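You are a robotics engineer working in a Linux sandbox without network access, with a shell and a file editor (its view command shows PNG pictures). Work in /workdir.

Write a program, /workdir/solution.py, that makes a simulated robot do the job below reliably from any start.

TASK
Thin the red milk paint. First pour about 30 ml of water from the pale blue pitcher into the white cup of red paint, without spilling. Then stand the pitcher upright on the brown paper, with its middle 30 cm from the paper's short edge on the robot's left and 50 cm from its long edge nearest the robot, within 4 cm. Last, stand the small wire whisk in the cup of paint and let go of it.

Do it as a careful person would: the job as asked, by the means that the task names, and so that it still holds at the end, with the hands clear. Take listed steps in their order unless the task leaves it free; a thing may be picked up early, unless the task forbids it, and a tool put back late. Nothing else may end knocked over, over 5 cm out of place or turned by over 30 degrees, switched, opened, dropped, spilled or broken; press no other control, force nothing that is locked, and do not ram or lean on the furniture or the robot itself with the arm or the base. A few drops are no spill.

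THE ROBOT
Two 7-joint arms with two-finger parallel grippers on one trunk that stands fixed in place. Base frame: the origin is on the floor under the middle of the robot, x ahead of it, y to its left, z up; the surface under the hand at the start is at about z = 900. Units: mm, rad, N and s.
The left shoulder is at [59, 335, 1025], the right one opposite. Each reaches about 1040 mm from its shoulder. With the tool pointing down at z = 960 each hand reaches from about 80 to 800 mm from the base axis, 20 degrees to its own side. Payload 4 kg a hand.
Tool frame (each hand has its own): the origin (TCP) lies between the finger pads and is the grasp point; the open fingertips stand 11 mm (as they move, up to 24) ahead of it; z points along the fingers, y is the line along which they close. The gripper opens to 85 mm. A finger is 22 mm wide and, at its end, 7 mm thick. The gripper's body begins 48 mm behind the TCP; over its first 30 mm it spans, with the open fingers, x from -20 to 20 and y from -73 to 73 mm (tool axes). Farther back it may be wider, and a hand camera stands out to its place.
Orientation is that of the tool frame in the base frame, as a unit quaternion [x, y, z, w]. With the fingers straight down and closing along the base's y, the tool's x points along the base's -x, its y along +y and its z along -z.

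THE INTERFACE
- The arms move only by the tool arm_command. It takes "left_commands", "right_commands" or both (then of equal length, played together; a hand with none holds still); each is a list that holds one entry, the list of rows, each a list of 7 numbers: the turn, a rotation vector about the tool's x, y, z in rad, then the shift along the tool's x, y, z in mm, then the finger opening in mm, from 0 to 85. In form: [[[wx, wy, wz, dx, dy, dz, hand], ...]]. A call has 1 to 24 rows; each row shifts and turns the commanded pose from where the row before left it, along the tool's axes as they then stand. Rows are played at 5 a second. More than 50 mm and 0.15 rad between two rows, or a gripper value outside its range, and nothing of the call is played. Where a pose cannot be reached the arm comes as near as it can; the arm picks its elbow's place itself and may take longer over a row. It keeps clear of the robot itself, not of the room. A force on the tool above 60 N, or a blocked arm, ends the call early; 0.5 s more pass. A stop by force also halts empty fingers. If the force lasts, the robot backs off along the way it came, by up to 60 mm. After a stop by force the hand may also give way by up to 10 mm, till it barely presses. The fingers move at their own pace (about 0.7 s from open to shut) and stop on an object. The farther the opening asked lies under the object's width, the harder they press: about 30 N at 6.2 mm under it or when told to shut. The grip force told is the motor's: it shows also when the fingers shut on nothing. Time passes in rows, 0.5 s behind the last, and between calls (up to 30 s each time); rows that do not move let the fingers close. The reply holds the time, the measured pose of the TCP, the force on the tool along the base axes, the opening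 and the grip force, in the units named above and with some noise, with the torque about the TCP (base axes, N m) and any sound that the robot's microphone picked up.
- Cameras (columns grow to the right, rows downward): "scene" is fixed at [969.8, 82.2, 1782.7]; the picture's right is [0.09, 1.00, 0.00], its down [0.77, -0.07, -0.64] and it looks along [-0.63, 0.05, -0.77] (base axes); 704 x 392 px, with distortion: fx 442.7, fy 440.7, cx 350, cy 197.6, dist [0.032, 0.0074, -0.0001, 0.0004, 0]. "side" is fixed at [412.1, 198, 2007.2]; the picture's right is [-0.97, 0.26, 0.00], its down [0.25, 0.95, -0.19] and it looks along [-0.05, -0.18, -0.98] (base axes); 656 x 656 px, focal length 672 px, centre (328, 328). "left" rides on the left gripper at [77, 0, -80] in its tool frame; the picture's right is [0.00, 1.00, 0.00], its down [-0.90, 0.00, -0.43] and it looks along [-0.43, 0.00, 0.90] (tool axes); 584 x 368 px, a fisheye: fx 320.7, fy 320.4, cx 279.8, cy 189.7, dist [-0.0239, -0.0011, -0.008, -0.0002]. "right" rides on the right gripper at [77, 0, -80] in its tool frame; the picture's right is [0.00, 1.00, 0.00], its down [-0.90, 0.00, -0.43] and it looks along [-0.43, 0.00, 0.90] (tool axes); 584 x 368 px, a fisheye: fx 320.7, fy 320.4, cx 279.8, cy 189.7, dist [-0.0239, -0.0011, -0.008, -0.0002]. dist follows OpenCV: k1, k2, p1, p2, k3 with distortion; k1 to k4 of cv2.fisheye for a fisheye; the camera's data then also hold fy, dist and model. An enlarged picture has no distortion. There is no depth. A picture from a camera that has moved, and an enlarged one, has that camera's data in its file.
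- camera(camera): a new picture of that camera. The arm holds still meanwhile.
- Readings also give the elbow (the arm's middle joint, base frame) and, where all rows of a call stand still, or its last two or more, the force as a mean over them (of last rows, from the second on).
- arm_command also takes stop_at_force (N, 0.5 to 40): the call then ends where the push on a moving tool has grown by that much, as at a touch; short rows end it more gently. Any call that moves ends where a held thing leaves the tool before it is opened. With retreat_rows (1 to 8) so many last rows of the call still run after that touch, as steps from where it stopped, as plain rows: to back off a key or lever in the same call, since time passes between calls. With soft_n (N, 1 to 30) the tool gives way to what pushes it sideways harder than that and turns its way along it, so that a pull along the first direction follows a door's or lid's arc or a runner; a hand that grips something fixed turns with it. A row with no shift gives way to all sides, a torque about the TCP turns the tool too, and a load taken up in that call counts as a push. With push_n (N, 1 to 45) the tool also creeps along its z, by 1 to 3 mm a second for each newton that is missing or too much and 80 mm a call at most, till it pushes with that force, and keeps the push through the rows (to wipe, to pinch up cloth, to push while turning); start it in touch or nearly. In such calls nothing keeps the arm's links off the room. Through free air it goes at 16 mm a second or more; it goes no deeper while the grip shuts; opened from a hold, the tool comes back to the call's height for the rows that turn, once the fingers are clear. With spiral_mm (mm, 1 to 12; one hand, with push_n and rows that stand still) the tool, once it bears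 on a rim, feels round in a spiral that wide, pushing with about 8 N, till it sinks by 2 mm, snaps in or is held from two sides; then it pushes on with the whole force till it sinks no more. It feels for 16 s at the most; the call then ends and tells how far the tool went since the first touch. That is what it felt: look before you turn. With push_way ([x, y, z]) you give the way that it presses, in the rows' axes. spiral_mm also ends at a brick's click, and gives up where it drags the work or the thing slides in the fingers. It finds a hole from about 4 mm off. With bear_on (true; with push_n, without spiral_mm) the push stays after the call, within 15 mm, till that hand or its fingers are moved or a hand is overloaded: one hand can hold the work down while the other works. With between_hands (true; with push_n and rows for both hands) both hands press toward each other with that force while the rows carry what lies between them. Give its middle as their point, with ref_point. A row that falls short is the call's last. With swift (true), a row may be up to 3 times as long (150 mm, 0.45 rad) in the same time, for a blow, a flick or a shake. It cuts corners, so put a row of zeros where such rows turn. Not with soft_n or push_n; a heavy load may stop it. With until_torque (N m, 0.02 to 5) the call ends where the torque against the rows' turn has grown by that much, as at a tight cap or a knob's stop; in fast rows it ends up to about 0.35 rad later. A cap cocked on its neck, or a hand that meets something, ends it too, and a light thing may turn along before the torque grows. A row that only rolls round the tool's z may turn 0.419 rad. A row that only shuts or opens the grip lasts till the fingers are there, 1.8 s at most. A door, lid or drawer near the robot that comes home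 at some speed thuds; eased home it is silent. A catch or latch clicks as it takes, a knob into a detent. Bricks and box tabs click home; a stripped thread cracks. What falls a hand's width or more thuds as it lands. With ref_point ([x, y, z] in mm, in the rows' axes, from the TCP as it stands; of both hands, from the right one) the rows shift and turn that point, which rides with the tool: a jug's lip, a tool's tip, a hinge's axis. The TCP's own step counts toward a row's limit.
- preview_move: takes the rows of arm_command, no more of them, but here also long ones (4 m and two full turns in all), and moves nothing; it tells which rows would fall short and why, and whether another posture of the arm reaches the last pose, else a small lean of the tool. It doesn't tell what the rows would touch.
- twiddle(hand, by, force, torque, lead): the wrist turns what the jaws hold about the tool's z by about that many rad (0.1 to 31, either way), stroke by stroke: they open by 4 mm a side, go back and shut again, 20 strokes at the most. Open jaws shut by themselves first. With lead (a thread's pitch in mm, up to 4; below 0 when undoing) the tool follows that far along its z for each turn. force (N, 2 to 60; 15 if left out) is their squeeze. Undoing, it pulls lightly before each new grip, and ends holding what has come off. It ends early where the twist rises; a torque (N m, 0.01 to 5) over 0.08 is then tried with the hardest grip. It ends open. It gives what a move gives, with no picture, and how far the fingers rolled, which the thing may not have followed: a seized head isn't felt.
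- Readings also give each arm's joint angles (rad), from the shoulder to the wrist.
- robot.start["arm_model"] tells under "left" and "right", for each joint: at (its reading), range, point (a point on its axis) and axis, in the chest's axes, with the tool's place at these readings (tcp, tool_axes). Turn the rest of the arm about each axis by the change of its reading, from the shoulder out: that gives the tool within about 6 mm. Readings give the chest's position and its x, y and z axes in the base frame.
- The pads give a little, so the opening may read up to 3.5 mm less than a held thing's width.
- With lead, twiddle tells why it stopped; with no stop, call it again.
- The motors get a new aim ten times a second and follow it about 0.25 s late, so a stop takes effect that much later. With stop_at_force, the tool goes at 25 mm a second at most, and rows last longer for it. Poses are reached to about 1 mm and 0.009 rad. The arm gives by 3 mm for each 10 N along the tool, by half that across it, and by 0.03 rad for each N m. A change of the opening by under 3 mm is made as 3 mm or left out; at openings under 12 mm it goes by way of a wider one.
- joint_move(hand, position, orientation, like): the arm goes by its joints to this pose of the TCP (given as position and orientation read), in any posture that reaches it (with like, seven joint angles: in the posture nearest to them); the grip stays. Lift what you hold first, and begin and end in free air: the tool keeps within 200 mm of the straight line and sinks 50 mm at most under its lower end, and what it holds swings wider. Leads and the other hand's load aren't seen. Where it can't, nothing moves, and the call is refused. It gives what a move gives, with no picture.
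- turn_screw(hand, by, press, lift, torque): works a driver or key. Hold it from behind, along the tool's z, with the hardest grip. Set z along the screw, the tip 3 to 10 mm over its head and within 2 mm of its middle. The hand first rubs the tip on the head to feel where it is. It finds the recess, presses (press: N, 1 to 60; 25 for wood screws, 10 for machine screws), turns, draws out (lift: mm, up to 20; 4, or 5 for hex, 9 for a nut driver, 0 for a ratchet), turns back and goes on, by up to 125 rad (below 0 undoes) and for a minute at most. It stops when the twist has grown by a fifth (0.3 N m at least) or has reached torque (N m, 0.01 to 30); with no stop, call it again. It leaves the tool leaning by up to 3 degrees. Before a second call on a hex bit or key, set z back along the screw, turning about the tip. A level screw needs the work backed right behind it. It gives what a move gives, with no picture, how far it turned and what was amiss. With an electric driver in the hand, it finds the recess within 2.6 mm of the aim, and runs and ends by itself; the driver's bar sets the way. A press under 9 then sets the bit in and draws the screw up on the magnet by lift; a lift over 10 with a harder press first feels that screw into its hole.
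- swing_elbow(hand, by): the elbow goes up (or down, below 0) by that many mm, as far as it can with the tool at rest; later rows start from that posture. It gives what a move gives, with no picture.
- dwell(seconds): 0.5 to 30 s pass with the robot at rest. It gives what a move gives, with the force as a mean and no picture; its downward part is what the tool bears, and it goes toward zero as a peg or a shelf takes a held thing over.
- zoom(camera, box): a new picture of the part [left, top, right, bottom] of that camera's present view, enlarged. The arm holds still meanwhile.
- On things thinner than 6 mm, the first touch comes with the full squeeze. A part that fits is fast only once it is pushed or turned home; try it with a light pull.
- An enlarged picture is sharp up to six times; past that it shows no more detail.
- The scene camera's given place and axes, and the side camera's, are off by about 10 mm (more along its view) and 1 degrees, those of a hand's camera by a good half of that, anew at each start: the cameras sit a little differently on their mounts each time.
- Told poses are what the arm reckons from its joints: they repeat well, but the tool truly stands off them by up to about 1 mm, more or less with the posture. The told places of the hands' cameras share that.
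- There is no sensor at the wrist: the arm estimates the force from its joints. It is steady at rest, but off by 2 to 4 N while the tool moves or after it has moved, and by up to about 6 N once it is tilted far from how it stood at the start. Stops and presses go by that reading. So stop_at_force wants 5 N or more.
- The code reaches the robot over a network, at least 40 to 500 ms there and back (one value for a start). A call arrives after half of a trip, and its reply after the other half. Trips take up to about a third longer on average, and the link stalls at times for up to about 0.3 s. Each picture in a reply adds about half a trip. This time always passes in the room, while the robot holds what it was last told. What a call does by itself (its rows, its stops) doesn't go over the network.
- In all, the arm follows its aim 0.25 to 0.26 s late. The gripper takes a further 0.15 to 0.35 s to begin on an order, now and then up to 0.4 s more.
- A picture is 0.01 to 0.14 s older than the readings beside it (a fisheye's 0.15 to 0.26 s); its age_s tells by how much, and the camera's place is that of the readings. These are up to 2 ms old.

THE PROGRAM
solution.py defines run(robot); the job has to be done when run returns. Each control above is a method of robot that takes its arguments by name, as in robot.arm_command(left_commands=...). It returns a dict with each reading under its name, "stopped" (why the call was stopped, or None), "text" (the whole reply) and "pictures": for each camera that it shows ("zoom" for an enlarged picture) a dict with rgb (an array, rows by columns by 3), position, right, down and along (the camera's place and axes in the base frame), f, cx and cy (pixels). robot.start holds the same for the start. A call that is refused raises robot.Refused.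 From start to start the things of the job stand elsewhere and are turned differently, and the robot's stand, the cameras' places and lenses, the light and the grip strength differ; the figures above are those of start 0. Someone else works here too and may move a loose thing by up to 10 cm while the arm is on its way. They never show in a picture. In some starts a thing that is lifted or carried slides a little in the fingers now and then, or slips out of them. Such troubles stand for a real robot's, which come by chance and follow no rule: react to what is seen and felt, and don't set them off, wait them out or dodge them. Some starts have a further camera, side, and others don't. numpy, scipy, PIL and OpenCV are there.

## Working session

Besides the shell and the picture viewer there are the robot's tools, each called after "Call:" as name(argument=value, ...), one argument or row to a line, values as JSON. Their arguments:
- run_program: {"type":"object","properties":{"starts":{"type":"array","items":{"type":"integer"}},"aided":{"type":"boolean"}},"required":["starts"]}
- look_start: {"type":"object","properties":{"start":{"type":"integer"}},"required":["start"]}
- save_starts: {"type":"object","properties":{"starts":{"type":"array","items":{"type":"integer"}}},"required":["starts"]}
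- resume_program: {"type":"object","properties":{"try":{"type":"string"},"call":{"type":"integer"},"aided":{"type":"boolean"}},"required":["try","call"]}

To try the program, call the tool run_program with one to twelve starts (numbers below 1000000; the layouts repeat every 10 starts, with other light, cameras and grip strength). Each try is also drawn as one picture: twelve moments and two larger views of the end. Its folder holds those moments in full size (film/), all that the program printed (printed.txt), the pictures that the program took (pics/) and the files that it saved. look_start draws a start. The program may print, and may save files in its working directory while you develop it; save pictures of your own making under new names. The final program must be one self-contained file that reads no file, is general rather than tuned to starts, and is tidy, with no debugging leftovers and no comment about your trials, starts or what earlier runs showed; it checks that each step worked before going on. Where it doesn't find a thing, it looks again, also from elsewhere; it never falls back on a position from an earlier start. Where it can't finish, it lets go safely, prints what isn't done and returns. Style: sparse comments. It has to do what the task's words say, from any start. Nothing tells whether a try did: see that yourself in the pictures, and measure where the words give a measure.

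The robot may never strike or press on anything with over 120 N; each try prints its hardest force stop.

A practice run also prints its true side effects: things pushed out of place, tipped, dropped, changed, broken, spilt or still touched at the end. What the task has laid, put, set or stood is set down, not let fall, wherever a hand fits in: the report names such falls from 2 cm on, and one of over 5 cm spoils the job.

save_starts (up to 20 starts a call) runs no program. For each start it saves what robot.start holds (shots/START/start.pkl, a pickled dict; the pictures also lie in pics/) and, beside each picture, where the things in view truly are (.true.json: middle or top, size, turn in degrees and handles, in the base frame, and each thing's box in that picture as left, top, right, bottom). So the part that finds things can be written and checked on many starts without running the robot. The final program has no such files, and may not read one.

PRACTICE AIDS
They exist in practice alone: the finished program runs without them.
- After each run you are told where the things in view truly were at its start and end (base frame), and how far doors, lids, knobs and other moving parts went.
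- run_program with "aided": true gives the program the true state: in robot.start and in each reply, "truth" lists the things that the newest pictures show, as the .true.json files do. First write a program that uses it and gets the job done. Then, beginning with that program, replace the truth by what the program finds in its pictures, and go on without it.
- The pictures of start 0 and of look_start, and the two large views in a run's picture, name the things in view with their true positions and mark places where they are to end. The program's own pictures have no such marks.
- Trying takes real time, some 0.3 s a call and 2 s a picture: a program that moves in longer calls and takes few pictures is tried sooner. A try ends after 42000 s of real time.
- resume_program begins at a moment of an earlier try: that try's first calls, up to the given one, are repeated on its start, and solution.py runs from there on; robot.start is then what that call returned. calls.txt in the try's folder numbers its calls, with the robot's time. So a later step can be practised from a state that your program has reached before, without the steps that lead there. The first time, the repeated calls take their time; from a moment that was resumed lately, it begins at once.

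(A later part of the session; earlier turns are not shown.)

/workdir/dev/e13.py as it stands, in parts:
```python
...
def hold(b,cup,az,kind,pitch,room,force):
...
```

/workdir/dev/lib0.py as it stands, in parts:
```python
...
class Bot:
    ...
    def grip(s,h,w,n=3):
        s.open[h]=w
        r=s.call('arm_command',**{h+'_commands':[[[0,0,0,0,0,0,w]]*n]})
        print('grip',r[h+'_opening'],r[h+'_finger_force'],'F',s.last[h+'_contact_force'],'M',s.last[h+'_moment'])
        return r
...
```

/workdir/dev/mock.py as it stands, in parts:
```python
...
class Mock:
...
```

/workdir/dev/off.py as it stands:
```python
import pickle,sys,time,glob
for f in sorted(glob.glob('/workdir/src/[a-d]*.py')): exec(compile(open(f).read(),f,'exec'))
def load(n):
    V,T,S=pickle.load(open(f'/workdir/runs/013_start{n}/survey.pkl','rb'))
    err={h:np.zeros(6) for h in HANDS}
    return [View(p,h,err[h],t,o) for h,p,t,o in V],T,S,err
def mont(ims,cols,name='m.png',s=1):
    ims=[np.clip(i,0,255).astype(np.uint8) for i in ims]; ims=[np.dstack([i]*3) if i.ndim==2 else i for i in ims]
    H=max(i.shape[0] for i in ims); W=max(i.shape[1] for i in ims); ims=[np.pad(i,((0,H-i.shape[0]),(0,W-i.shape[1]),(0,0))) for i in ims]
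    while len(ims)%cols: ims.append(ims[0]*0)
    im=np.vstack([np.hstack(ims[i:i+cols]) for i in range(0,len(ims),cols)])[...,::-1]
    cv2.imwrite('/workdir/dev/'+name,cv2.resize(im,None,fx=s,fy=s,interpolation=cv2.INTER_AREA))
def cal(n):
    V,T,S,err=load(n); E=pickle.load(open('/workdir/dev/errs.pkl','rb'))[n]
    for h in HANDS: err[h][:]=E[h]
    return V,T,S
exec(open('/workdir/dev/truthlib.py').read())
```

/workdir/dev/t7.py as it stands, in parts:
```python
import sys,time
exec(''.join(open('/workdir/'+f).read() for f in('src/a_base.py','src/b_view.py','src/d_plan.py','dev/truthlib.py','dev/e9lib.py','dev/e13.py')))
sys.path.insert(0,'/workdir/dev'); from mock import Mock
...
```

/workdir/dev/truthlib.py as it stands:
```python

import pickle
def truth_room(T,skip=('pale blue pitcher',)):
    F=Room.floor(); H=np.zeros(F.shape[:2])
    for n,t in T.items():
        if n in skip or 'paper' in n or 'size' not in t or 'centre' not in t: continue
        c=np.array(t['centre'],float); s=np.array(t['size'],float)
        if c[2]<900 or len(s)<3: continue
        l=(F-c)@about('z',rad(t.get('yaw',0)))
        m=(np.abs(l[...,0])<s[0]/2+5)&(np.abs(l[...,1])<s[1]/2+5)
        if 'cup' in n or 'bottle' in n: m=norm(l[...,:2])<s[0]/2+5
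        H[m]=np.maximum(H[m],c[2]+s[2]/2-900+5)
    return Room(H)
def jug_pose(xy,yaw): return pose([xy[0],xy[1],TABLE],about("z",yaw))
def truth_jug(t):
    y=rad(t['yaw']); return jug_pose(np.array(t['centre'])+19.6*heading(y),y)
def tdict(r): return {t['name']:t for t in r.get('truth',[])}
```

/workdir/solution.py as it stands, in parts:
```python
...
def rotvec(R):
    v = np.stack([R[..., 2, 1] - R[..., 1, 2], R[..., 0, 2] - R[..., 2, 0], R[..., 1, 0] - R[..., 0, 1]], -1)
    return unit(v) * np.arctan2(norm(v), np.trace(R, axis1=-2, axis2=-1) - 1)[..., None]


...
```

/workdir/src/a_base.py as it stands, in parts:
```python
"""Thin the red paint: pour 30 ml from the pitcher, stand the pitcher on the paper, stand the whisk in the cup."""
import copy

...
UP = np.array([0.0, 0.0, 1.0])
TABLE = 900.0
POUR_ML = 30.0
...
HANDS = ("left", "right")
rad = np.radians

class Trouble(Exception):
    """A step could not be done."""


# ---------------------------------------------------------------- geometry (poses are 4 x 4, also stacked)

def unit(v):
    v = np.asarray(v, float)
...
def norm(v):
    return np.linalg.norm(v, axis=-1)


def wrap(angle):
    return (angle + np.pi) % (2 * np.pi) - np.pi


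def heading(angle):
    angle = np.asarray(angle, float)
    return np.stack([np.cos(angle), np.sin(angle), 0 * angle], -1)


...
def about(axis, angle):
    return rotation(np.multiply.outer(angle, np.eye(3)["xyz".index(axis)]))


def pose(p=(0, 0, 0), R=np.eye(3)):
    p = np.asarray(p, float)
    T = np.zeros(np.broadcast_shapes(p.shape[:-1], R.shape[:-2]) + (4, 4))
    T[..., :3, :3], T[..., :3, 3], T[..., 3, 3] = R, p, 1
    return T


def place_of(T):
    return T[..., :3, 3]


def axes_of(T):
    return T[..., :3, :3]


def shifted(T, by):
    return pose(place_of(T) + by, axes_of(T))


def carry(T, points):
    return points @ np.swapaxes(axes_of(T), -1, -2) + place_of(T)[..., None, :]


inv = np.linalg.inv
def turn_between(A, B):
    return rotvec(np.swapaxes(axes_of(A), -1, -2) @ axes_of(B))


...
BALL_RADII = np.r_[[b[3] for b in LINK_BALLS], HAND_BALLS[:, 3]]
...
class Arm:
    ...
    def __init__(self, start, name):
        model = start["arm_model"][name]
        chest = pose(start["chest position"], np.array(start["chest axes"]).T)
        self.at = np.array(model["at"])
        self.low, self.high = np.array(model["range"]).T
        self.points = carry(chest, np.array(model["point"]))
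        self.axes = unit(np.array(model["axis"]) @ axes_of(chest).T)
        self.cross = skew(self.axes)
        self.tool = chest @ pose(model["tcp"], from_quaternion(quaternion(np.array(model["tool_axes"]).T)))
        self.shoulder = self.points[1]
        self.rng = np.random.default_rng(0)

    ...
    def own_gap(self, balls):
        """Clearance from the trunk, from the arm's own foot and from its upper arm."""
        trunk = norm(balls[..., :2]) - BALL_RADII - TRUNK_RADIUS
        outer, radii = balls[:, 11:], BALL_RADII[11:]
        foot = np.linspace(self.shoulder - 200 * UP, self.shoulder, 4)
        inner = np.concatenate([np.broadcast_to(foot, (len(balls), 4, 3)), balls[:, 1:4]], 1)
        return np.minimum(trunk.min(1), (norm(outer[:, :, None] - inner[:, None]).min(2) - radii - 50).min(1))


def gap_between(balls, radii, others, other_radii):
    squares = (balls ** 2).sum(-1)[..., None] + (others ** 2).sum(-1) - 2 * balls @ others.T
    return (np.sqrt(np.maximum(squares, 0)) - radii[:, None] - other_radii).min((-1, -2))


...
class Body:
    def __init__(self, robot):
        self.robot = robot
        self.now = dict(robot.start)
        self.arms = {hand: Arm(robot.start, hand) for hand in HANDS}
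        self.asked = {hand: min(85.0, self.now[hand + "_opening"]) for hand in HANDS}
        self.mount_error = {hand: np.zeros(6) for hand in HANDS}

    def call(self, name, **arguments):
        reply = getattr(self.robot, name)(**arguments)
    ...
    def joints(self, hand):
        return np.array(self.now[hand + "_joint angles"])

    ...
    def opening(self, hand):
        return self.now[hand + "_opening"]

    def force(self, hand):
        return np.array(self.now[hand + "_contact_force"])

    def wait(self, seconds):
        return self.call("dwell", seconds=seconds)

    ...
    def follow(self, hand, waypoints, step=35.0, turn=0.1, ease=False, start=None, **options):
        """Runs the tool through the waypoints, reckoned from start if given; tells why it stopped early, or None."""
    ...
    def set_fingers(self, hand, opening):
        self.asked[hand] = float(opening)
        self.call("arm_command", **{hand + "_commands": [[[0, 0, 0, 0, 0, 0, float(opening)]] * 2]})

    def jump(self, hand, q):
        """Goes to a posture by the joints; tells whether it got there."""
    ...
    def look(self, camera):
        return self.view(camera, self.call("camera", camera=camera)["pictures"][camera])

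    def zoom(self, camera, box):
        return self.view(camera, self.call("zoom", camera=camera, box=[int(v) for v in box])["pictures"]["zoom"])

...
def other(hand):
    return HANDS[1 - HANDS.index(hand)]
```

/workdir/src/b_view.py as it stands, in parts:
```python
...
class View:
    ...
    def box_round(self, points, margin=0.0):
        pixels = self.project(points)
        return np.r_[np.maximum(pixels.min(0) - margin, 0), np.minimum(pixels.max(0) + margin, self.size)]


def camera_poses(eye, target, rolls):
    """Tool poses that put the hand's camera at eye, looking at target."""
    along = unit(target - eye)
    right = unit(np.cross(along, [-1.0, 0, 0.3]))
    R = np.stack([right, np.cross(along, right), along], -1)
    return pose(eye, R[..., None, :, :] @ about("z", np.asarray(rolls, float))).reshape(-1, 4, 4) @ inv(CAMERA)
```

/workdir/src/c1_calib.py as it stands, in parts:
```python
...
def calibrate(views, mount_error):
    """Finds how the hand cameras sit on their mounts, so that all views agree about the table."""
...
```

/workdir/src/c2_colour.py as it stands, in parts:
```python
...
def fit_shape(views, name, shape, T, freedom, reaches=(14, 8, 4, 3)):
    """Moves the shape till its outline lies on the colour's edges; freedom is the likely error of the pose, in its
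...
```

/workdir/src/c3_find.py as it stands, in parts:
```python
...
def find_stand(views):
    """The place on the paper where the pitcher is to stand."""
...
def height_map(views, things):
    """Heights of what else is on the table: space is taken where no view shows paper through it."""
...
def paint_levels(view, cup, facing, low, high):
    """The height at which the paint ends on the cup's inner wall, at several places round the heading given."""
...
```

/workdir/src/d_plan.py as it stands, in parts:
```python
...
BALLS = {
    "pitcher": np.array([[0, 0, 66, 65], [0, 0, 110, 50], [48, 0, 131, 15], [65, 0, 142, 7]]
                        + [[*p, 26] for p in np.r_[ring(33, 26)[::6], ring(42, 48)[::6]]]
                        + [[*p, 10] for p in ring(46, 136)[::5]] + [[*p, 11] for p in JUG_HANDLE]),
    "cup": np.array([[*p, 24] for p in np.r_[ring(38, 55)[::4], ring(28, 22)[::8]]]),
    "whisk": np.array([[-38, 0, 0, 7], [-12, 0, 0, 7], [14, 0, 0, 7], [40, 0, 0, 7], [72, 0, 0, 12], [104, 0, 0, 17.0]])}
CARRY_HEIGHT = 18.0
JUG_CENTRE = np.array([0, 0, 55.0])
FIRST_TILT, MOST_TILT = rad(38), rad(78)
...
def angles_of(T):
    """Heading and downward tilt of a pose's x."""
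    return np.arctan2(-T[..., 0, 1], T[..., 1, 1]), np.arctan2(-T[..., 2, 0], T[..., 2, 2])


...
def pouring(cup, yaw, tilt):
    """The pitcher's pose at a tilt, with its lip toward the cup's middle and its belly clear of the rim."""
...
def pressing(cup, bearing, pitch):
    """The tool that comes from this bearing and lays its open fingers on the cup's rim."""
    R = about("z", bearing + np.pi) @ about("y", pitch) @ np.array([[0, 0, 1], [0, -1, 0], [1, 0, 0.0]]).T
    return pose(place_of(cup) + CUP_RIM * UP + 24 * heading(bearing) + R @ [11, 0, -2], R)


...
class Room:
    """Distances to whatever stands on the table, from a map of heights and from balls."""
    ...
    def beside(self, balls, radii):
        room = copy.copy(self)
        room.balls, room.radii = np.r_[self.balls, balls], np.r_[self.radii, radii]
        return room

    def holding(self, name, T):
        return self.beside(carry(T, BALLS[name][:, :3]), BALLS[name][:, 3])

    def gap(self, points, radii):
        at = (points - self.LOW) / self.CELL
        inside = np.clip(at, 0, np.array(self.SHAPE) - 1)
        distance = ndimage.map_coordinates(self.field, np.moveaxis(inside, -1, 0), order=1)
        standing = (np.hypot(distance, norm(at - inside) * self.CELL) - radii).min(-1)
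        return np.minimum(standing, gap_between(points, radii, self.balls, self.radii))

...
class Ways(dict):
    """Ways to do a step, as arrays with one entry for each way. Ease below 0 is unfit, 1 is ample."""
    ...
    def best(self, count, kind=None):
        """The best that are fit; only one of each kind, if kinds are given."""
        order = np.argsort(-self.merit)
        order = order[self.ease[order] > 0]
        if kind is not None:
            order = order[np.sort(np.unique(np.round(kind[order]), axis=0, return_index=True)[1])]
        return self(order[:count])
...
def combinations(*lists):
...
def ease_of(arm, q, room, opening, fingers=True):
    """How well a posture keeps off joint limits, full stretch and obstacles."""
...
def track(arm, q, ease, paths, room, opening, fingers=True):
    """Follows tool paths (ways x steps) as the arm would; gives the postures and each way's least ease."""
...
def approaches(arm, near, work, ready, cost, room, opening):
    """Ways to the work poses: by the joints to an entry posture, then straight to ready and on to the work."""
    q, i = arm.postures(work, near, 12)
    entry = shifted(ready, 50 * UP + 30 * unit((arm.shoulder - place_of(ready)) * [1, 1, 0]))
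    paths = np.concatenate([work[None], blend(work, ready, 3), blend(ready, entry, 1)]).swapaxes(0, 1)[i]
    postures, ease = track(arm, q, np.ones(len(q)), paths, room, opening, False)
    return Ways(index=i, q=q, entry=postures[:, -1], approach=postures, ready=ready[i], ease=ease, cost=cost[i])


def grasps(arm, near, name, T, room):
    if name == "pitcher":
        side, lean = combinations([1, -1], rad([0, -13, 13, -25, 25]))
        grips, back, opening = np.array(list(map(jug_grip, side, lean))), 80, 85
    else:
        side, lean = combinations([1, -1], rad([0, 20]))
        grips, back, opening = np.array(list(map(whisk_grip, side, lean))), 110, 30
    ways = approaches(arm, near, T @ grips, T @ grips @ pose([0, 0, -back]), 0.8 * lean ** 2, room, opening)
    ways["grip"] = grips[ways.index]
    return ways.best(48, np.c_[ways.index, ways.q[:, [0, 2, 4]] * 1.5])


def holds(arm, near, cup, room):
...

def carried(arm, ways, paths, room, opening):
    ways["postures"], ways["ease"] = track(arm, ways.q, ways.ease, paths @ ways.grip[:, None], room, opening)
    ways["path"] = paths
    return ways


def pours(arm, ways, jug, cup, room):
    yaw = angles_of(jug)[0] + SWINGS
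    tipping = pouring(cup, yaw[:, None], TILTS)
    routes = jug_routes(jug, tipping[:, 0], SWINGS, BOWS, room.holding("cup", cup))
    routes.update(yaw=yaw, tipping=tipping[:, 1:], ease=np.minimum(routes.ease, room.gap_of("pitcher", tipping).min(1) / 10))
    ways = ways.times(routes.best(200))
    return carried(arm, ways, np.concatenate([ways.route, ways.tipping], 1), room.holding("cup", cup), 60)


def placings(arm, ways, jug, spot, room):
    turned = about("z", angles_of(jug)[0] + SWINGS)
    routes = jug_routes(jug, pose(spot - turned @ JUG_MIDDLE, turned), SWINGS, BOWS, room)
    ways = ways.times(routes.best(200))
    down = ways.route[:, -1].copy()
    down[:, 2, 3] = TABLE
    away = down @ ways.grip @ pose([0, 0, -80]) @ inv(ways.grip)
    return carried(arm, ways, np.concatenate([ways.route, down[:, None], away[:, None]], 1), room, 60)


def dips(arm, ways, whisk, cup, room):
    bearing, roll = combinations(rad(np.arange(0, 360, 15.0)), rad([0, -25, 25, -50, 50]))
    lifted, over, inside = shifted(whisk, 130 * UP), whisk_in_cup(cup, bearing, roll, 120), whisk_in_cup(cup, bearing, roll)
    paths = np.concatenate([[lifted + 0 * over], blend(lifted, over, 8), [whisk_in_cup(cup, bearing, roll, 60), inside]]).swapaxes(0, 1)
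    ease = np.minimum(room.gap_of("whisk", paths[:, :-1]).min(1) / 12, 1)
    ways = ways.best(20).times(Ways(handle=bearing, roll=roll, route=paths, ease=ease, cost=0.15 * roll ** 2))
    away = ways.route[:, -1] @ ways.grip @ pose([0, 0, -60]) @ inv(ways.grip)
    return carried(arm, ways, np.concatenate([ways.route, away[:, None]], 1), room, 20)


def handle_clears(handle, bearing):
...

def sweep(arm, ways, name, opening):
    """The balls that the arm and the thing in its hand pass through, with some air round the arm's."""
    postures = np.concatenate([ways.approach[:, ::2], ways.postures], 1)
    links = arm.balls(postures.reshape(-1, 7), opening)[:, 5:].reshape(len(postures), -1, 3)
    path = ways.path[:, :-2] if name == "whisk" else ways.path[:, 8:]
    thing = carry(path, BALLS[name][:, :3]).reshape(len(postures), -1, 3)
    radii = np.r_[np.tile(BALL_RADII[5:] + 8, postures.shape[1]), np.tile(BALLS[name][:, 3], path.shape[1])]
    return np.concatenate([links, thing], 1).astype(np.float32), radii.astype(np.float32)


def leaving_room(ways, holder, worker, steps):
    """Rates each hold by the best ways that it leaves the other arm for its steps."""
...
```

```bash
cd /workdir; python - <<'E'
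s=open('src/a_base.py').read()
s=s.replace('''class Trouble(Exception):
    """A step could not be done."""
''','''class Trouble(Exception):
    """A step cannot be done."""


class Again(Trouble):
    """Things are not as planned; the step is to be planned anew."""
''')
s=s.replace('''        foot = np.linspace(self.shoulder - 200 * UP, self.shoulder, 4)
        inner = np.concatenate([np.broadcast_to(foot, (len(balls), 4, 3)), balls[:, 1:4]], 1)''','''        inner = np.concatenate([np.broadcast_to(self.foot, (len(balls), 4, 3)), balls[:, 1:4]], 1)''')
s=s.replace('''        self.rng = np''','''        self.foot = np.linspace(self.shoulder - 180 * UP, self.shoulder, 4)
        self.rng = np''')
s=s.replace('''        self.mount_error = {hand: np.zeros(6) for hand in HANDS}
''','''        self.mount_error = {hand: np.zeros(6) for hand in HANDS}
        self.frame = np.concatenate([np.outer(np.arange(850, 1400, 50), UP)] + [arm.foot for arm in self.arms.values()])
''')
open('src/a_base.py','w').write(s)
s=open('src/d_plan.py').read()
s=s.replace('q, i = arm.postures(work, near, 12)','q, i = arm.postures(work, near, max(10, 240 // len(work)))')
a=s.index('def sweep')
s=s[:a]+'''def leaving_room(ways, holder, worker, name, options):
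    """Adds to each hold's cost what it takes from the other arm's best way with that thing."""
    balls = holder.balls(ways.q)[:, 3:].astype(np.float32)
    postures = np.concatenate([options.approach[:, ::2], options.postures], 1)
    path = options.path[:, :-2] if name == "whisk" else options.path
    links = worker.balls(postures.reshape(-1, 7), GRIPS[name].held)[:, 5:].reshape(len(postures), postures.shape[1] * 20, 3)
    thing = carry(path, BALLS[name][:, :3]).reshape(len(path), path.shape[1] * len(BALLS[name]), 3)
    swept = np.concatenate([links, thing], 1).astype(np.float32)
    radii = np.r_[np.tile(BALL_RADII[5:] + 8, postures.shape[1]), np.tile(BALLS[name][:, 3], path.shape[1])].astype(np.float32)
    merits = np.zeros(len(balls))
    for k, own in enumerate(balls):
        ease = np.minimum(options.ease, gap_between(swept, radii, own, BALL_RADII[3:].astype(np.float32)) / 22)
        if name == "whisk":
            ease[~handle_clears(options.handle, ways.bearing[k])] = -1
        merits[k] = Ways(options, ease=ease).best(1).merit.max(initial=-2)
    return Ways(ways, cost=ways.cost + (1 - merits) * (1 if name == "pitcher" else 0.4))
'''
s=s.replace('''CARRY_HEIGHT = 18.0''','''Grip = collections.namedtuple("Grip", "open held back")
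GRIPS = {"pitcher": Grip(85, 60, 80), "whisk": Grip(30, 10, 110)}
CARRY_HEIGHT = 18.0''')
s=s.replace('grips, back, opening = np.array(list(map(jug_grip, side, lean))), 80, 85','grips = np.array(list(map(jug_grip, side, lean)))')
s=s.replace('grips, back, opening = np.array(list(map(whisk_grip, side, lean))), 110, 30','grips = np.array(list(map(whisk_grip, side, lean)))')
s=s.replace('T @ grips @ pose([0, 0, -back]), 0.8 * lean ** 2, room, opening)','T @ grips @ pose([0, 0, -GRIPS[name].back]), 1.2 * lean ** 2, room, GRIPS[name].open)')
s=s.replace('''def carried(arm, ways, paths, room, opening):
    ways["postures"], ways["ease"] = track(arm, ways.q, ways.ease, paths @ ways.grip[:, None], room, opening)
    ways["path"] = paths
    return ways
''','''def carried(arm, ways, paths, room, name):
    postures, ease = track(arm, ways.q, ways.ease, paths @ ways.grip[:, None], room, GRIPS[name].held)
    return Ways(ways, path=paths, postures=postures, ease=ease)
''')
s=s.replace('room.holding("cup", cup), 60)','room.holding("cup", cup), "pitcher")').replace('away[:, None]], 1), room, 60)','away[:, None]], 1), room, "pitcher")').replace('away[:, None]], 1), room, 20)','away[:, None]], 1), room, "whisk")')
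s=s.replace('.holding(','.including(').replace('def holding(','def including(')
open('src/d_plan.py','w').write(s)
s=open('src/a_base.py').read().replace('import copy','import collections\nimport copy'); open('src/a_base.py','w').write(s)
E
cat > src/e_job.py <<'E'


# ---------------------------------------------------------------- the job

# Where the hand cameras go to see the table: hand, camera place, point looked at, roll in degrees.
STATIONS = [("right", (400, -40, 1300), (380, -170), 110), ("right", (300, -200, 1350), (280, -170), 130),
            ("right", (370, -200, 1360), (420, -160), 180), ("right", (400, -400, 1310), (400, -200), -110),
            ("right", (430, -620, 1250), (450, -380), -110),
            ("left", (420, 450, 1310), (480, 270), 110), ("left", (400, 230, 1360), (520, 230), 180),
            ("left", (400, 70, 1300), (480, 260), -110), ("left", (300, 400, 1350), (450, 400), 180)]
PRESS_N = 17.0
ML_PER_MM, ML_PER_DEGREE = 6.9, 12.0


class Gauge:
    """Tells by the paint's edge on the cup's far wall how much has come into the cup."""

    def __init__(self, body, hand, cup, bearing):
        self.body, self.hand, self.cup = body, hand, cup
        self.facing = bearing + np.pi + rad(np.arange(-45, 46, 9.0))
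        wall = place_of(cup) + 48 * heading(self.facing)
        self.box = body.look(hand).box_round(np.r_[wall + 22 * UP, wall + 64 * UP], 15)
        view = body.zoom(hand, self.box)
        rough = np.median(paint_levels(view, cup, self.facing, np.full(len(wall), 22.0), 40))
        self.base = paint_levels(view, cup, self.facing, np.full(len(wall), rough - 5), 10)

    def read(self):
        """Millilitres, and whether the edge is calm enough to trust."""
        rise = paint_levels(self.body.zoom(self.hand, self.box), self.cup, self.facing, self.base - 4, 17) - self.base
        middle = np.median(rise)
        return middle * ML_PER_MM, middle > -0.6 and np.median(np.abs(rise - middle)) < 0.9


class Job:
    def __init__(self, robot):
        self.body = Body(robot)
        self.fixed = Room(180.0)
        self.at, self.stand = {}, None
        self.worker, self.holder = HANDS
        self.held = self.grip = self.hold = self.unloaded = None
        self.poured = 0.0

    # ------------------------------------------------------------ getting about

    def room(self, hand, *left_out):
        """What this hand has to keep off; without a hand, neither arm is in it."""
        room = self.fixed.beside(self.body.frame, np.full(len(self.body.frame), 48))
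        if hand:
            room = room.beside(self.body.balls(other(hand)), BALL_RADII)
        for name in self.at.keys() - {self.held, *left_out}:
            room = room.including(name, self.at[name])
        return room

    def travel(self, hand, ways):
        """Goes by the joints to the entry posture of the best way that can be got to; gives that way, or None."""
        body, arm, room = self.body, self.body.arms[hand], self.room(hand)
        t = np.linspace(0, 1, 10)[:, None, None]
        ways = Ways(ways, cost=ways.cost + 0.04 * norm(ways.entry - body.joints(hand))).best(8)
        for k, goal in enumerate(ways.entry):
            start = body.joints(hand)
            vias = (start + goal) / 2 + arm.rng.normal(size=(80, 7)) * np.linspace(0, 0.7, 80)[:, None]
            vias = np.clip(vias, arm.low + 0.1, arm.high - 0.1)
            balls = arm.balls(np.r_[start + t * (vias - start), vias + t * (goal - vias)].reshape(-1, 7))
            gaps = np.minimum(arm.own_gap(balls), room.gap(balls[:, 3:], BALL_RADII[3:]) - 10).reshape(20, -1)
            need = np.minimum(30, np.minimum(gaps[0, 0] + 6 * np.arange(20), gaps[-1, 0] + 6 * np.arange(20)[::-1]) - 3)
            clear = np.flatnonzero((gaps >= need[:, None]).all(0))
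            if len(clear):
                via = vias[clear[0]]
                if clear[0] == 0 and body.jump(hand, goal) or all(
                        body.jump(hand, q) for q in ((start + via) / 2, via, (via + goal) / 2, goal)):
                    return ways(k)
        return None

    def visit(self, hand, poses):
        arm = self.body.arms[hand]
        q, _ = arm.postures(poses, self.body.joints(hand), max(8, 72 // len(poses)))
        return self.travel(hand, Ways(entry=q, ease=ease_of(arm, q, self.room(hand), 85), cost=np.zeros(len(q)))) is not None

    def rest(self, hand):
        place = [300, 1.25 * self.body.arms[hand].shoulder[1], TABLE + 340]
        return self.visit(hand, pose(place, about("z", rad(np.arange(0, 360, 45.0))) @ about("y", np.pi)))

    def move(self, hand, waypoints, step, **options):
        stopped = self.body.follow(hand, waypoints, step, **options)
        self.check_grip()
        if stopped:
            raise Again(f"the {hand} arm stopped: {stopped}")

    def withdraw(self, hand, by):
        tool = self.body.tool(hand) @ pose([0, 0, -by])
        self.body.follow(hand, [tool, shifted(tool, 40 * UP)], 12)

    # ------------------------------------------------------------ looking

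    def look_from(self, hand, eye, target, rolls):
        poses = camera_poses(np.array(eye, float), np.r_[target[:2], TABLE], rad(rolls))
        return [self.body.look(hand)] if self.visit(hand, poses) else []

    def look_over_table(self, hands, shift=(0, 0, 0)):
        views = []
        for hand in hands:
            self.body.set_fingers(hand, 0)
            for _, eye, target, roll in (station for station in STATIONS if station[0] == hand):
                views += self.look_from(hand, np.add(eye, shift), target, roll + np.array([-12, 0, 12]))
            self.rest(hand)
        return views

    def survey(self):
        views = []
        for shift in ((0, 0, 0), (70, 40, -20), (-50, -50, 30)):
            views += self.look_over_table(HANDS, shift)
            calibrate(views, self.body.mount_error)
            found = {name: find(views) for name, find in FIND.items()}
            self.at, self.stand = {name: T for name, T in found.items() if T is not None}, find_stand(views)
            if len(self.at) == len(found) and self.stand is not None:
                break
        missing = [name for name in ("pitcher", "cup") if name not in self.at] + ["paper"] * (self.stand is None)
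        if missing:
            raise Trouble("did not find the " + ", the ".join(missing))
        self.fixed = Room(height_map(views, self.at))
        if place_of(self.at["pitcher"])[1] < place_of(self.at["cup"])[1]:
            self.holder, self.worker = HANDS

    def search(self, hand, name, near):
        """Looks for a thing round a place, and then over the whole table."""
        shoulder = self.body.arms[hand].shoulder * [1, 1, 0]
        out = (near - shoulder) * [1, 1, 0]
        eyes = shoulder + min(norm(out), 440) * heading(np.arctan2(out[1], out[0]) + np.array([-0.3, 0, 0.3])) + (TABLE + 400) * UP
        self.body.set_fingers(hand, 0)
        views = [view for eye in eyes for view in self.look_from(hand, eye, near, np.arange(0, 360, 30.0))]
        T = FIND[name](views) if views else None
        if T is None:
            T = FIND[name](self.look_over_table([h for h in HANDS if self.hold is None or h != self.holder]))
        if T is None:
            raise Trouble(f"did not find the {name}")
        self.at[name] = T

    def confirm(self, hand, name):
        """A last look before a touch; small errors are taken up, and a thing that has been moved is sought anew."""
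        before = self.at[name]
        T = REFIND[name]([self.body.look(hand)], before)
        if T is None or norm(place_of(T) - place_of(before)) > 12:
            self.withdraw(hand, 40)
            self.body.shift(hand, 50 * UP, 20)
            self.search(hand, name, place_of(before))
            raise Again(f"the {name} was not where it had been seen")
        self.at[name] = T

    # ------------------------------------------------------------ holding the cup

    def rated_holds(self, jug):
        """Ways to hold the cup, rated by the room they leave for pouring from this pitcher and for the whisk."""
        body, cup, arm, holder = self.body, self.at["cup"], self.body.arms[self.worker], self.body.arms[self.holder]
        near = body.joints(self.worker)
        if self.hold is None:
            ways = holds(holder, body.joints(self.holder), cup, self.room(None, "cup", "pitcher").including("pitcher", jug))
        else:
            ways = Ways(q=body.joints(self.holder)[None], bearing=self.hold.bearing[None], ease=np.ones(1), cost=np.zeros(1))
        room = self.room(None, "pitcher")
        options = pours(arm, grasps(arm, near, "pitcher", jug, room), jug, cup, self.room(None, "pitcher", "cup"))
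        options = options.best(200, np.c_[options.index, wrap(options.yaw) * 8, options.postures[:, -1, [2, 4]] > 0])
        ways = leaving_room(ways, holder, arm, "pitcher", options)
        return self.rated_for_whisk(ways).best(8)

    def rated_for_whisk(self, ways):
        if "whisk" not in self.at:
            return ways
        arm, room = self.body.arms[self.worker], self.room(None, "pitcher", "whisk")
        options = dips(arm, grasps(arm, self.body.joints(self.worker), "whisk", self.at["whisk"], room), self.at["whisk"], self.at["cup"], room)
        options = options.best(150, np.c_[options.index, options.handle * 8, options.roll * 2])
        return leaving_room(ways, self.body.arms[self.holder], arm, "whisk", options)

    def hold_cup(self, ways):
        """The light cup is held down by its rim while things go into it."""
        body, hand = self.body, self.holder
        if body.opening(hand) < 80:
            body.set_fingers(hand, 85)
        way = self.travel(hand, ways)
        if way is None:
            raise Again("found no way to the cup")
        self.move(hand, [way.ready], 25)
        self.confirm(hand, "cup")
        self.move(hand, [shifted(pressing(self.at["cup"], way.bearing, way.pitch), 24 * UP)], 15)
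        self.confirm(hand, "cup")
        self.hold = way
        self.move(hand, [shifted(pressing(self.at["cup"], way.bearing, way.pitch), 5 * UP)], 6)
        body.wait(0.5)
        self.unloaded = body.force(hand)[2]
        self.press()

    def press(self):
        for _ in range(16):
            if self.body.force(self.holder)[2] - self.unloaded > PRESS_N:
                return
            self.body.shift(self.holder, -1.5 * UP, 2)
        self.free_cup()
        self.search(self.holder, "cup", place_of(self.at["cup"]))
        raise Again("did not feel the cup")

    def keep_pressing(self):
        if self.body.force(self.holder)[2] - self.unloaded < PRESS_N - 4:
            self.press()

    def free_cup(self):
        if self.hold is not None:
            bearing, self.hold = self.hold.bearing, None
            self.body.shift(self.holder, 14 * UP, 1)
            tool = self.body.tool(self.holder)
            self.body.follow(self.holder, [shifted(tool, 8 * UP + 45 * heading(bearing)), shifted(tool, 90 * UP + 70 * heading(bearing))], 10)

    # ------------------------------------------------------------ taking and carrying

    def grasps_of(self, name):
        hand = self.worker
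        if self.held == name:
            return Ways(q=self.body.joints(hand)[None], grip=self.grip[None], ease=np.ones(1), cost=np.zeros(1))
        return grasps(self.body.arms[hand], self.body.joints(hand), name, self.at[name], self.room(hand, name))

    def pose_of(self, name):
        return self.body.tool(self.worker) @ inv(self.grip) if self.held == name else self.at[name]

    def planned(self, name, plan):
        """Takes the thing, if it is not yet in the hand, in a way that suits the plan; gives the best way on from there."""
        if self.held != name:
            ways = plan(self.grasps_of(name), self.pose_of(name))
            self.take(name, ways.best(20, ways.entry * 3))
        ways = plan(self.grasps_of(name), self.pose_of(name)).best(1)
        if not len(ways.ease):
            self.put_back()
            raise Again(f"found no way on with the {name}")
        return ways(0)

    def take(self, name, ways):
        body, hand, sizes = self.body, self.worker, GRIPS[name]
        way = self.travel(hand, ways)
        if way is None:
            raise Again(f"found no way to the {name}")
        body.set_fingers(hand, sizes.open)
        for back in (sizes.back, 50):
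            self.move(hand, [self.at[name] @ way.grip @ pose([0, 0, -back])], 20)
            self.confirm(hand, name)
        goal = self.at[name] @ way.grip
        body.follow(hand, [goal], 5, stop_at_force=9)
        if norm(place_of(body.tool(hand)) - place_of(goal)) < 6:
            body.set_fingers(hand, sizes.held + 12)
            body.set_fingers(hand, 0)
            self.held, self.grip = name, inv(self.at[name]) @ body.tool(hand)
            self.move(hand, [shifted(body.tool(hand), 22 * UP)], 5)
        if self.held is None:
            self.lost(name, place_of(self.at[name]))
        if name == "pitcher":
            self.level_jug()

    def check_grip(self):
        if self.held and abs(self.body.opening(self.worker) - GRIPS[self.held].held) > 0.15 * GRIPS[self.held].held + 3:
            self.lost(self.held, place_of(self.pose_of(self.held)))

    def lost(self, name, near):
        """Lets what the hand has missed or lost come to rest, and looks for it."""
        self.held = None
        self.at[name] = pose(np.r_[near[:2], place_of(self.at[name])[2]], axes_of(self.at[name]))
        self.body.wait(1)
        self.body.set_fingers(self.worker, GRIPS[name].open)
        self.withdraw(self.worker, 80)
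        self.body.wait(4)
        self.search(self.worker, name, near)
        raise Again(f"the {name} is not in the hand")

    def see_grip(self, *hands):
        """Finds how the pitcher hangs in the fingers."""
        tool, shape = self.body.tool(self.worker), [carry(inv(self.grip), part) for part in JUG]
        T, share = fit_shape([self.body.look(hand) for hand in hands], "blue", shape, tool, [4, 2, 5, 0.06, 0.15, 0.06])
        if share > 0.4:
            self.grip = self.grip @ inv(T) @ tool

    def level_jug(self):
        upright = shifted(self.at["pitcher"], CARRY_HEIGHT * UP)
        for _ in range(3):
            self.see_grip(self.worker)
            slant = norm(turn_between(self.pose_of("pitcher"), upright))
            self.move(self.worker, [upright @ self.grip], 6, turn=0.04)
            if slant < rad(3):
                break

    def carry_jug(self, route):
        """In stages, with a look at the grip after each."""
        for stage in np.array_split(route, 3):
            self.move(self.worker, stage @ self.grip, 22, turn=0.08, ease=True)
            self.see_grip(self.worker)

    def set_down(self, T):
        """Lowers what is held till the table takes it, and lets go."""
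        body, hand, name = self.body, self.worker, self.held
        self.move(hand, [shifted(T, 8 * UP) @ self.grip], 6, turn=0.04)
        body.follow(hand, [shifted(T, -14 * UP) @ self.grip], 2, stop_at_force=8)
        self.held, self.at[name] = None, T
        body.set_fingers(hand, GRIPS[name].held + 10)
        body.set_fingers(hand, GRIPS[name].open)

    def put_jug(self, way):
        self.carry_jug(way.route[1:])
        self.set_down(way.path[-2])
        self.body.follow(self.worker, [self.body.tool(self.worker) @ pose([0, 0, -80])], 10)
        self.confirm(self.worker, "pitcher")
        self.withdraw(self.worker, 10)

    def placing_at(self, spot):
        return lambda ways, jug: placings(self.body.arms[self.worker], ways, jug, spot, self.room(self.worker, "pitcher"))

    def spare_spot(self, near):
        """A free place on the paper for the pitcher, other than its stand."""
        spots = self.stand + np.stack(combinations(np.arange(-300, 81, 20.0), np.arange(-300, 221, 20.0), 0), -1)
        free = self.room(self.worker, "pitcher").gap(spots[:, None] + 110 * UP, np.zeros(1)) > 108
        return spots[(norm(spots - near) + 1e3 * ~free + 1e3 * (norm(spots - self.stand) < 130)).argmin()]

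    def put_back(self):
        if self.held == "pitcher":
            ways = self.placing_at(self.spare_spot(place_of(self.pose_of("pitcher"))))(self.grasps_of("pitcher"), self.pose_of("pitcher")).best(1)
            if len(ways.ease):
                return self.put_jug(ways(0))
        if self.held:
            T = self.at[self.held]
            self.move(self.worker, [shifted(self.body.tool(self.worker), 70 * UP), shifted(T, 90 * UP) @ self.grip], 15, turn=0.06)
            self.set_down(T)
            self.withdraw(self.worker, 80)

    def turn_jug(self, merit):
        """Stands the pitcher another way round, if that makes for a much better pour."""
        plan = self.placing_at(self.spare_spot(self.stand + [-90, 150, 0]))
        ways = plan(self.grasps_of("pitcher"), self.at["pitcher"])
        ends = ways.best(7, wrap(angles_of(ways.path[:, -2])[0]) / rad(60))
        merits = [self.rated_holds(T).merit.max(initial=-9) + 0.3 * own for T, own in zip(ends.path[:, -2], ends.merit)]
        if max(merits, default=-9) > merit + 0.5:
            yaw = angles_of(ends.path[np.argmax(merits), -2])[0]

            def turned(ways, jug):
                ways = plan(ways, jug)
                return ways(np.abs(wrap(angles_of(ways.path[:, -2])[0] - yaw)) < rad(10))

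            self.put_jug(self.planned("pitcher", turned))
            return True
        return False

    # ------------------------------------------------------------ the three steps

    def pour(self):
        body, arm = self.body, self.body.arms[self.worker]
        if self.held is None:
            ways = self.rated_holds(self.at["pitcher"])
            merit = ways.merit.max(initial=-9)
            if merit < -0.1 and self.turn_jug(merit):
                ways = self.rated_holds(self.at["pitcher"])
            if self.hold is None:
                if body.tool(self.worker)[2, 3] < TABLE + 300:
                    self.rest(self.worker)
                self.hold_cup(ways)
        way = self.planned("pitcher", lambda ways, jug: pours(arm, ways, jug, self.at["cup"], self.room(self.worker, "pitcher", "cup")))
        self.carry_jug(way.route[1:])
        self.keep_pressing()
        self.meter(way.yaw)

    def tip(self, yaw, start, end, speed):
        path = pouring(self.at["cup"], yaw, np.linspace(start, end, 5)) @ self.grip
        self.move(self.worker, path[1:], 15, turn=speed, start=path[0])
        return end

    def aim(self, yaw, tilt):
        self.see_grip(self.worker, self.holder)
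        self.move(self.worker, [pouring(self.at["cup"], yaw, tilt) @ self.grip], 5, turn=0.02)

    def meter(self, yaw):
        """Tilts in small steps till the paint rises, then by what is still missing."""
        tilt, onset, before = FIRST_TILT, None, self.poured
        self.aim(yaw, tilt)
        gauge = Gauge(self.body, self.holder, self.at["cup"], self.hold.bearing)
        try:
            while self.poured < POUR_ML - 4:
                step = 0.8 if onset is None else np.clip((POUR_ML - self.poured) / ML_PER_DEGREE, 0.4, 1.4)
                if tilt > MOST_TILT + rad(12):
                    raise Trouble("the pitcher gives no more water")
                tilt = self.tip(yaw, tilt, tilt + rad(step), 0.03)
                if onset is not None:
                    self.body.wait(1.5)
                added, calm = gauge.read()
                if onset is None and (added > 2 or not calm):
                    self.body.wait(2)
                    added, calm = gauge.read()
                    onset = tilt if added > 3 or not calm else None
                if onset is not None:
                    self.poured = before + added if calm else max(self.poured, before + 12) + step * ML_PER_DEGREE
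        finally:
            if self.held:
                tilt = self.tip(yaw, tilt, max(tilt - rad(13), FIRST_TILT), 0.06)
                self.body.wait(2)
                self.tip(yaw, tilt, FIRST_TILT, 0.04)

    def stand_jug(self):
        self.put_jug(self.planned("pitcher", self.placing_at(self.stand)))
        if norm(carry(self.at["pitcher"], JUG_MIDDLE[None])[0] - self.stand) > 15:
            raise Again("the pitcher stands off its place")

    def stand_whisk(self):
        body, hand, arm = self.body, self.worker, self.body.arms[self.worker]
        if "whisk" not in self.at:
            self.search(hand, "whisk", place_of(self.at["cup"]))

        def plan(ways, whisk):
            ways = dips(arm, ways, whisk, self.at["cup"], self.room(hand, "whisk"))
            return ways(handle_clears(ways.handle, self.hold.bearing))

        if self.held is None and (self.hold is None or not (plan(self.grasps_of("whisk"), self.at["whisk"]).ease > 0).any()):
            self.free_cup()
            self.rest(hand)
            self.hold_cup(self.rated_for_whisk(holds(body.arms[self.holder], body.joints(self.holder), self.at["cup"], self.room(None, "cup"))))
        way = self.planned("whisk", plan)
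        self.move(hand, way.route[:-1] @ self.grip, 22)
        self.keep_pressing()
        self.move(hand, way.route[-1:] @ self.grip, 6)
        self.held = None
        del self.at["whisk"]
        body.set_fingers(hand, 25)
        self.withdraw(hand, 70)
        body.wait(2)
        _, share = fit_shape([body.look(hand)], "red", WHISK_HANDLE, way.route[-1], [8, 12, 8, 0, 0.15, 0.15])
        if share < 0.3:
            self.search(hand, "whisk", place_of(self.at["cup"]))
            raise Again("the whisk did not stay in the cup")

    def clear_off(self):
        self.put_back()
        self.rest(self.worker)
        self.free_cup()
        self.rest(self.holder)


def attempt(step, tries=5):
    for left in range(tries - 1, -1, -1):
        try:
            return step()
        except Again as why:
            if not left:
                raise
            print(f"Trying again: {why}.")


def run(robot):
    job = Job(robot)
    steps = {"find the things": job.survey, "pour the water": job.pour,
             "stand the pitcher on its place": job.stand_jug, "stand the whisk in the cup": job.stand_whisk}
    try:
        for name, step in list(steps.items()):
            attempt(step)
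            del steps[name]
    except (Trouble, robot.Refused) as why:
        print(f"Stopped: {why}. Not done: {'; '.join(steps)}.")
    try:
        attempt(job.clear_off, 2)
    except (Trouble, robot.Refused) as why:
        print(f"Could not clear the hands: {why}.")
    if not steps:
        print(f"Done, with about {job.poured:.0f} ml poured.")
E
cat > dev/t22.py <<'E'
exec(open('/workdir/dev/off.py').read()); exec(compile(open('/workdir/src/e_job.py').read(),'e_job','exec'))
sys.path.insert(0,'/workdir/dev'); from mock import Mock
np.set_printoptions(linewidth=200,suppress=True,precision=2)
R=pickle.load(open('/workdir/dev/rooms.pkl','rb')); D=lambda a:np.round(np.degrees(wrap(a))).astype(int)
for n in map(int,sys.argv[1:]):
    j=Job(Mock(n)); j.at,j.stand,H=R[n]; j.fixed=Room(H); t=time.time()
    w=j.rated_holds(j.at['pitcher']); print(n,'direct',D(w.bearing[:3]),D(w.pitch[:3]),w.ease[:3],w.merit[:3],'%.1fs'%(time.time()-t))
    spot=j.spare_spot(j.stand+[-90,150,0]); ways=j.placing_at(spot)(j.grasps_of('pitcher'),j.at['pitcher'])
    ends = ways.best(7, wrap(angles_of(ways.path[:, -2])[0]) / rad(60))
    print('   relay',spot,D(angles_of(ends.path[:,-2])[0]),ends.merit,np.array([j.rated_holds(T).merit.max(initial=-9) for T in ends.path[:,-2]]),'%.1fs'%(time.time()-t))
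E
export OMP_NUM_THREADS=1; python -W ignore dev/t22.py 0 1 2 3 4 > /tmp/a.txt 2>&1 & python -W ignore dev/t22.py 5 6 7 8 9 > /tmp/b.txt 2>&1; wait; cat /tmp/a.txt /tmp/b.txt
```

```text
0 direct [-70 -60 -90] [8 8 8] [0.68 0.65 0.98] [0.06 0.04 0.03] 5.1s
   relay [564.15 207.07 900.  ] [  99   87  159 -177 -141   27  -81] [1.   0.99 0.97 0.96 0.95 0.91 0.74] [0.08 0.09 0.23 0.32 0.32 0.12 0.24] 42.4s
1 direct [-110  -70  -70] [8 8 8] [0.81 1.   1.  ] [0.38 0.21 0.21] 4.9s
   relay [560.49 259.56 900.  ] [  89  101  161 -175 -139   29  -79] [1.   0.99 0.97 0.96 0.94 0.91 0.83] [0.51 0.41 0.48 0.49 0.52 0.16 0.56] 45.7s
2 direct [-110 -110 -110] [8 8 8] [1. 1. 1.] [0.57 0.57 0.57] 4.3s
   relay [561.23 159.74 900.  ] [-105 -153  171  147  -81   87   27] [1.   0.98 0.96 0.95 0.93 0.88 0.62] [ 0.57  0.58  0.54  0.57  0.56  0.45 -0.26] 41.9s
3 direct [-50 -70 -60] [8 8 8] [0.89 0.41 0.71] [-0.22 -0.25 -0.32] 2.9s
   relay [560.21 158.76 900.  ] [-137 -161  -89  175  139   79  -29] [0.94 0.93 0.92 0.92 0.9  0.83 0.61] [-0.23  0.24 -0.27  0.18  0.18  0.27 -0.89] 26.9s
4 direct [-70 -70 -60] [8 8 8] [0.8  0.79 0.83] [0.34 0.33 0.31] 5.4s
   relay [561.54 260.07 900.  ] [ 160  148 -176 -140   88  -80   28] [1.   0.99 0.99 0.97 0.97 0.95 0.88] [ 0.35  0.27  0.34  0.28  0.06  0.35 -0.03] 46.8s
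5 direct [-70 -70 -60] [16 16  8] [1.   1.   0.63] [0.08 0.08 0.07] 5.2s
   relay [559.89 210.84 900.  ] [  76  100  160 -176 -140   28  -80] [1.   0.99 0.96 0.95 0.94 0.92 0.9 ] [0.1  0.04 0.38 0.35 0.33 0.1  0.24] 43.1s
6 direct [-60 -40 -50] [8 8 8] [0.9  1.   0.94] [0.27 0.26 0.24] 2.5s
   relay [562.24 216.81 900.  ] [  39   27   99  159 -177 -141] [0.77 0.77 0.74 0.72 0.71 0.69] [0.46 0.48 0.32 0.27 0.22 0.22] 25.7s
7 direct [-60 -70 -70] [8 8 8] [1.   0.69 0.69] [-0.15 -0.59 -0.59] 2.2s
   relay [612.   260.32 900.  ] [-171  177 -147  -87  -27  141] [0.54 0.54 0.53 0.5  0.45 0.2 ] [ 0.23  0.23  0.08  0.06 -0.59  0.27] 30.5s
8 direct [-70 -70 -70] [ 8  8 16] [0.91 0.91 1.  ] [-0.55 -0.55 -0.64] 3.4s
   relay [562.44 257.98 900.  ] [ -70  -94 -154  170  146  -22   86] [0.94 0.93 0.9  0.89 0.88 0.77 0.22] [-0.11 -0.16  0.08  0.12  0.01 -0.45  0.2 ] 38.7s
9 direct [-100 -100 -100] [8 8 8] [1. 1. 1.] [0.27 0.27 0.27] 4.4s
   relay [561.14 158.55 900.  ] [ -61  -97 -157  179  107   47   23] [0.62 0.6  0.57 0.55 0.54 0.53 0.51] [ 0.49  0.57  0.59  0.59  0.48 -0.05 -0.06] 38.1s
```

```bash
cd /workdir; cat > dev/rec.py <<'E'

import pickle,sys,time,traceback
np.set_printoptions(linewidth=200,suppress=True,precision=2)
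LOG=[]; TRUTH={}; JOB=[]; VIEWS=[]
def tjug():
    t=TRUTH.get('pale blue pitcher'); return t and (np.array(t['centre'],float),t['yaw'],t['tilt'])
def say(*a): print('%5.1f'%JOB[0].body.now['time'],*a)
_call=Body.call
def call(self,name,**a):
    try: r=_call(self,name,**a)
    except self.robot.Refused as e: say('REFUSED',name,str(e)[:120]); raise
    for t in r.get('truth',[]) or []: TRUTH[t['name']]=t
    if r.get('stopped'): say('STOP',name,str(r['stopped'])[:100])
    if 'sound' in r.get('text','') or 'heard' in r.get('text',''): say('SOUND',[l for l in r['text'].splitlines() if 'sound' in l or 'heard' in l])
    return r
Body.call=call
_view=Body.view
def view(self,camera,p):
    v=_view(self,camera,p); j=JOB[0]; f=sys._getframe(2); tag=f.f_code.co_name if f.f_code.co_name[0]!='<' else f.f_back.f_code.co_name
    LOG.append(dict(tag=tag,time=self.now['time'],camera=camera,pic={**p,'rgb':cv2.imencode('.png',np.ascontiguousarray(p['rgb']))[1]},err=self.mount_error[camera],tools={h:self.tool(h) for h in HANDS},opening={h:self.opening(h) for h in HANDS},q={h:self.joints(h) for h in HANDS},truth=dict(TRUTH),at=dict(j.at),held=j.held,grip=j.grip,bearing=None if j.hold is None else j.hold.bearing))
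    return v
Body.view=view
_fit=fit_shape; SH=[0]
def fit_shape(*a,**k):
    T,s=_fit(*a,**k); SH[0]=s; return T,s
def errs(name,T):
    if name=='pitcher' and tjug():
        c,y,t=tjug(); yaw,tilt=angles_of(T); return 'err %s yaw %.1f tilt %.1f/%d'%(np.round((carry(T,np.array([[-19.6,0,78.]]))[0]-c)@about('z',yaw),1),np.degrees(wrap(yaw-rad(y))),np.degrees(np.arccos(min(T[2,2],1))),t)
    t=TRUTH.get({'cup':'paint cup','whisk':'mini whisk'}.get(name))
    if t: return 'err %s tilt %s'%(np.round(carry(T,np.array([[36.5 if name=='whisk' else 0,0,0]]))[0,:2]-t['centre'][:2],1),t['tilt'])
    return ''
def wrapm(cls,name,after=None,before=None):
    f=getattr(cls,name)
    def g(self,*a,**k):
        if before: before(self,*a)
        r=f(self,*a,**k)
        if after: after(self,r,*a)
        return r
    setattr(cls,name,g)
D=lambda a:np.round(np.degrees(wrap(np.array(a)))).astype(int)
wrapm(Job,'__init__',lambda s,r,*a:JOB.append(s))
wrapm(Job,'survey',lambda s,r:say('survey',len(LOG),*[n+' '+errs(n,T) for n,T in s.at.items()],s.stand.round()))
wrapm(Job,'confirm',lambda s,r,h,n:say('confirm',n,errs(n,s.at[n]),'share %.2f'%SH[0] if n!='cup' else ''))
wrapm(Job,'search',lambda s,r,h,n,x:say('search',n,errs(n,s.at[n])),lambda s,h,n,x:say('searching',n,'share %.2f'%SH[0]))
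wrapm(Job,'see_grip',lambda s,r,*h:say('grip',len(h),errs('pitcher',s.pose_of('pitcher')),'share %.2f'%SH[0],'turn',np.degrees(rotvec(axes_of(s.grip@inv(G0[0])))).round(1),'open',s.body.opening(s.worker),'z %.0f'%(place_of(s.pose_of('pitcher'))[2]-TABLE)))
G0=[None]
def _lv(s): G0[0]=s.grip
wrapm(Job,'level_jug',None,_lv)
wrapm(Job,'rated_holds',lambda s,r,J:say('holds',D(angles_of(J)[0]),D(r.bearing[:1]),r.merit[:1]))
wrapm(Job,'press',lambda s,r:say('press',D(s.hold.bearing),D(s.hold.pitch),s.body.force(s.holder),s.unloaded))
wrapm(Job,'travel',lambda s,r,h,w:say('travel',h,None if r is None else {k:(D(r[k]).tolist() if k in('yaw','handle','roll','bearing') else round(float(r[k]),2)) for k in('index','yaw','handle','roll','bearing','ease','cost') if k in r}) if r is None or 'index' in r else None)
WAY=[None]
def _pl(s,r,n,p):
    WAY[0]=r; say('way',n,{k:(D(r[k]).tolist() if k in('yaw','handle','roll') else round(float(r[k]),2)) for k in('yaw','swing','handle','roll','ease','cost') if k in r},'open',s.body.opening(s.worker))
wrapm(Job,'planned',_pl)
wrapm(Job,'carry_jug',lambda s,r,route:say('carried dq',(s.body.joints(s.worker)-WAY[0].postures[len(route)]) if WAY[0] is not None else ''))
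wrapm(Job,'set_down',lambda s,r,T:say('set down dz %.1f'%(place_of(s.body.tool(s.worker)@inv(s.grip))[2]-place_of(T)[2])))
wrapm(Job,'stand_whisk',lambda s,r:say('whisk share %.2f'%SH[0],TRUTH.get('mini whisk'),TRUTH.get('paint cup')))
def _rd(s,r):
    j=JOB[0]; c=TRUTH.get('paint cup',{}); say('gauge tilt %.1f'%np.degrees(angles_of(j.pose_of('pitcher'))[1]),'ml %.1f'%r[0],r[1],'Fz %.0f'%(j.body.force(j.holder)[2]-j.unloaded),j.body.opening(j.worker),c.get('centre'),c.get('tilt'),'real %.0f'%(time.time()-T0))
wrapm(Gauge,'read',_rd)
wrapm(Gauge,'__init__',lambda s,r,*a:say('base',s.base.round(1)))
if DRY:
    def meter(self,yaw):
        self.aim(yaw,FIRST_TILT); g=Gauge(self.body,self.holder,self.at['cup'],self.hold.bearing)
        self.tip(yaw,FIRST_TILT,rad(45),.03); g.read(); self.see_grip(self.worker,self.holder); self.tip(yaw,rad(45),FIRST_TILT,.03); self.poured=30
    Job.meter=meter
_run=run
def run(robot):
    global T0
    T0=time.time(); out=sys.stdout; sys.stdout=open('out.txt','w',buffering=1)
    for t in robot.start.get('truth',[]) or []: TRUTH[t['name']]=t
    try: _run(robot)
    except Exception: traceback.print_exc(file=sys.stdout)
    finally:
        say('end real %.1f min'%((time.time()-T0)/60)); sys.stdout=out; pickle.dump(LOG,open('log.pkl','wb'))
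E
cat > dev/build.sh <<'E'
#!/bin/sh
# build.sh dry|wet|final
cd /workdir; cat src/[a-e]*.py > solution.py
[ "$1" = dry ] && { echo "DRY=True"; cat dev/rec.py; } >> solution.py
[ "$1" = wet ] && { echo "DRY=False"; cat dev/rec.py; } >> solution.py
python3 -m py_compile solution.py && wc -l solution.py
E
chmod +x dev/build.sh; dev/build.sh dry; df -h /workdir | tail -1
```

```text
1563 solution.py
/dev/vda        252G  2.9G   79G   4% /
```

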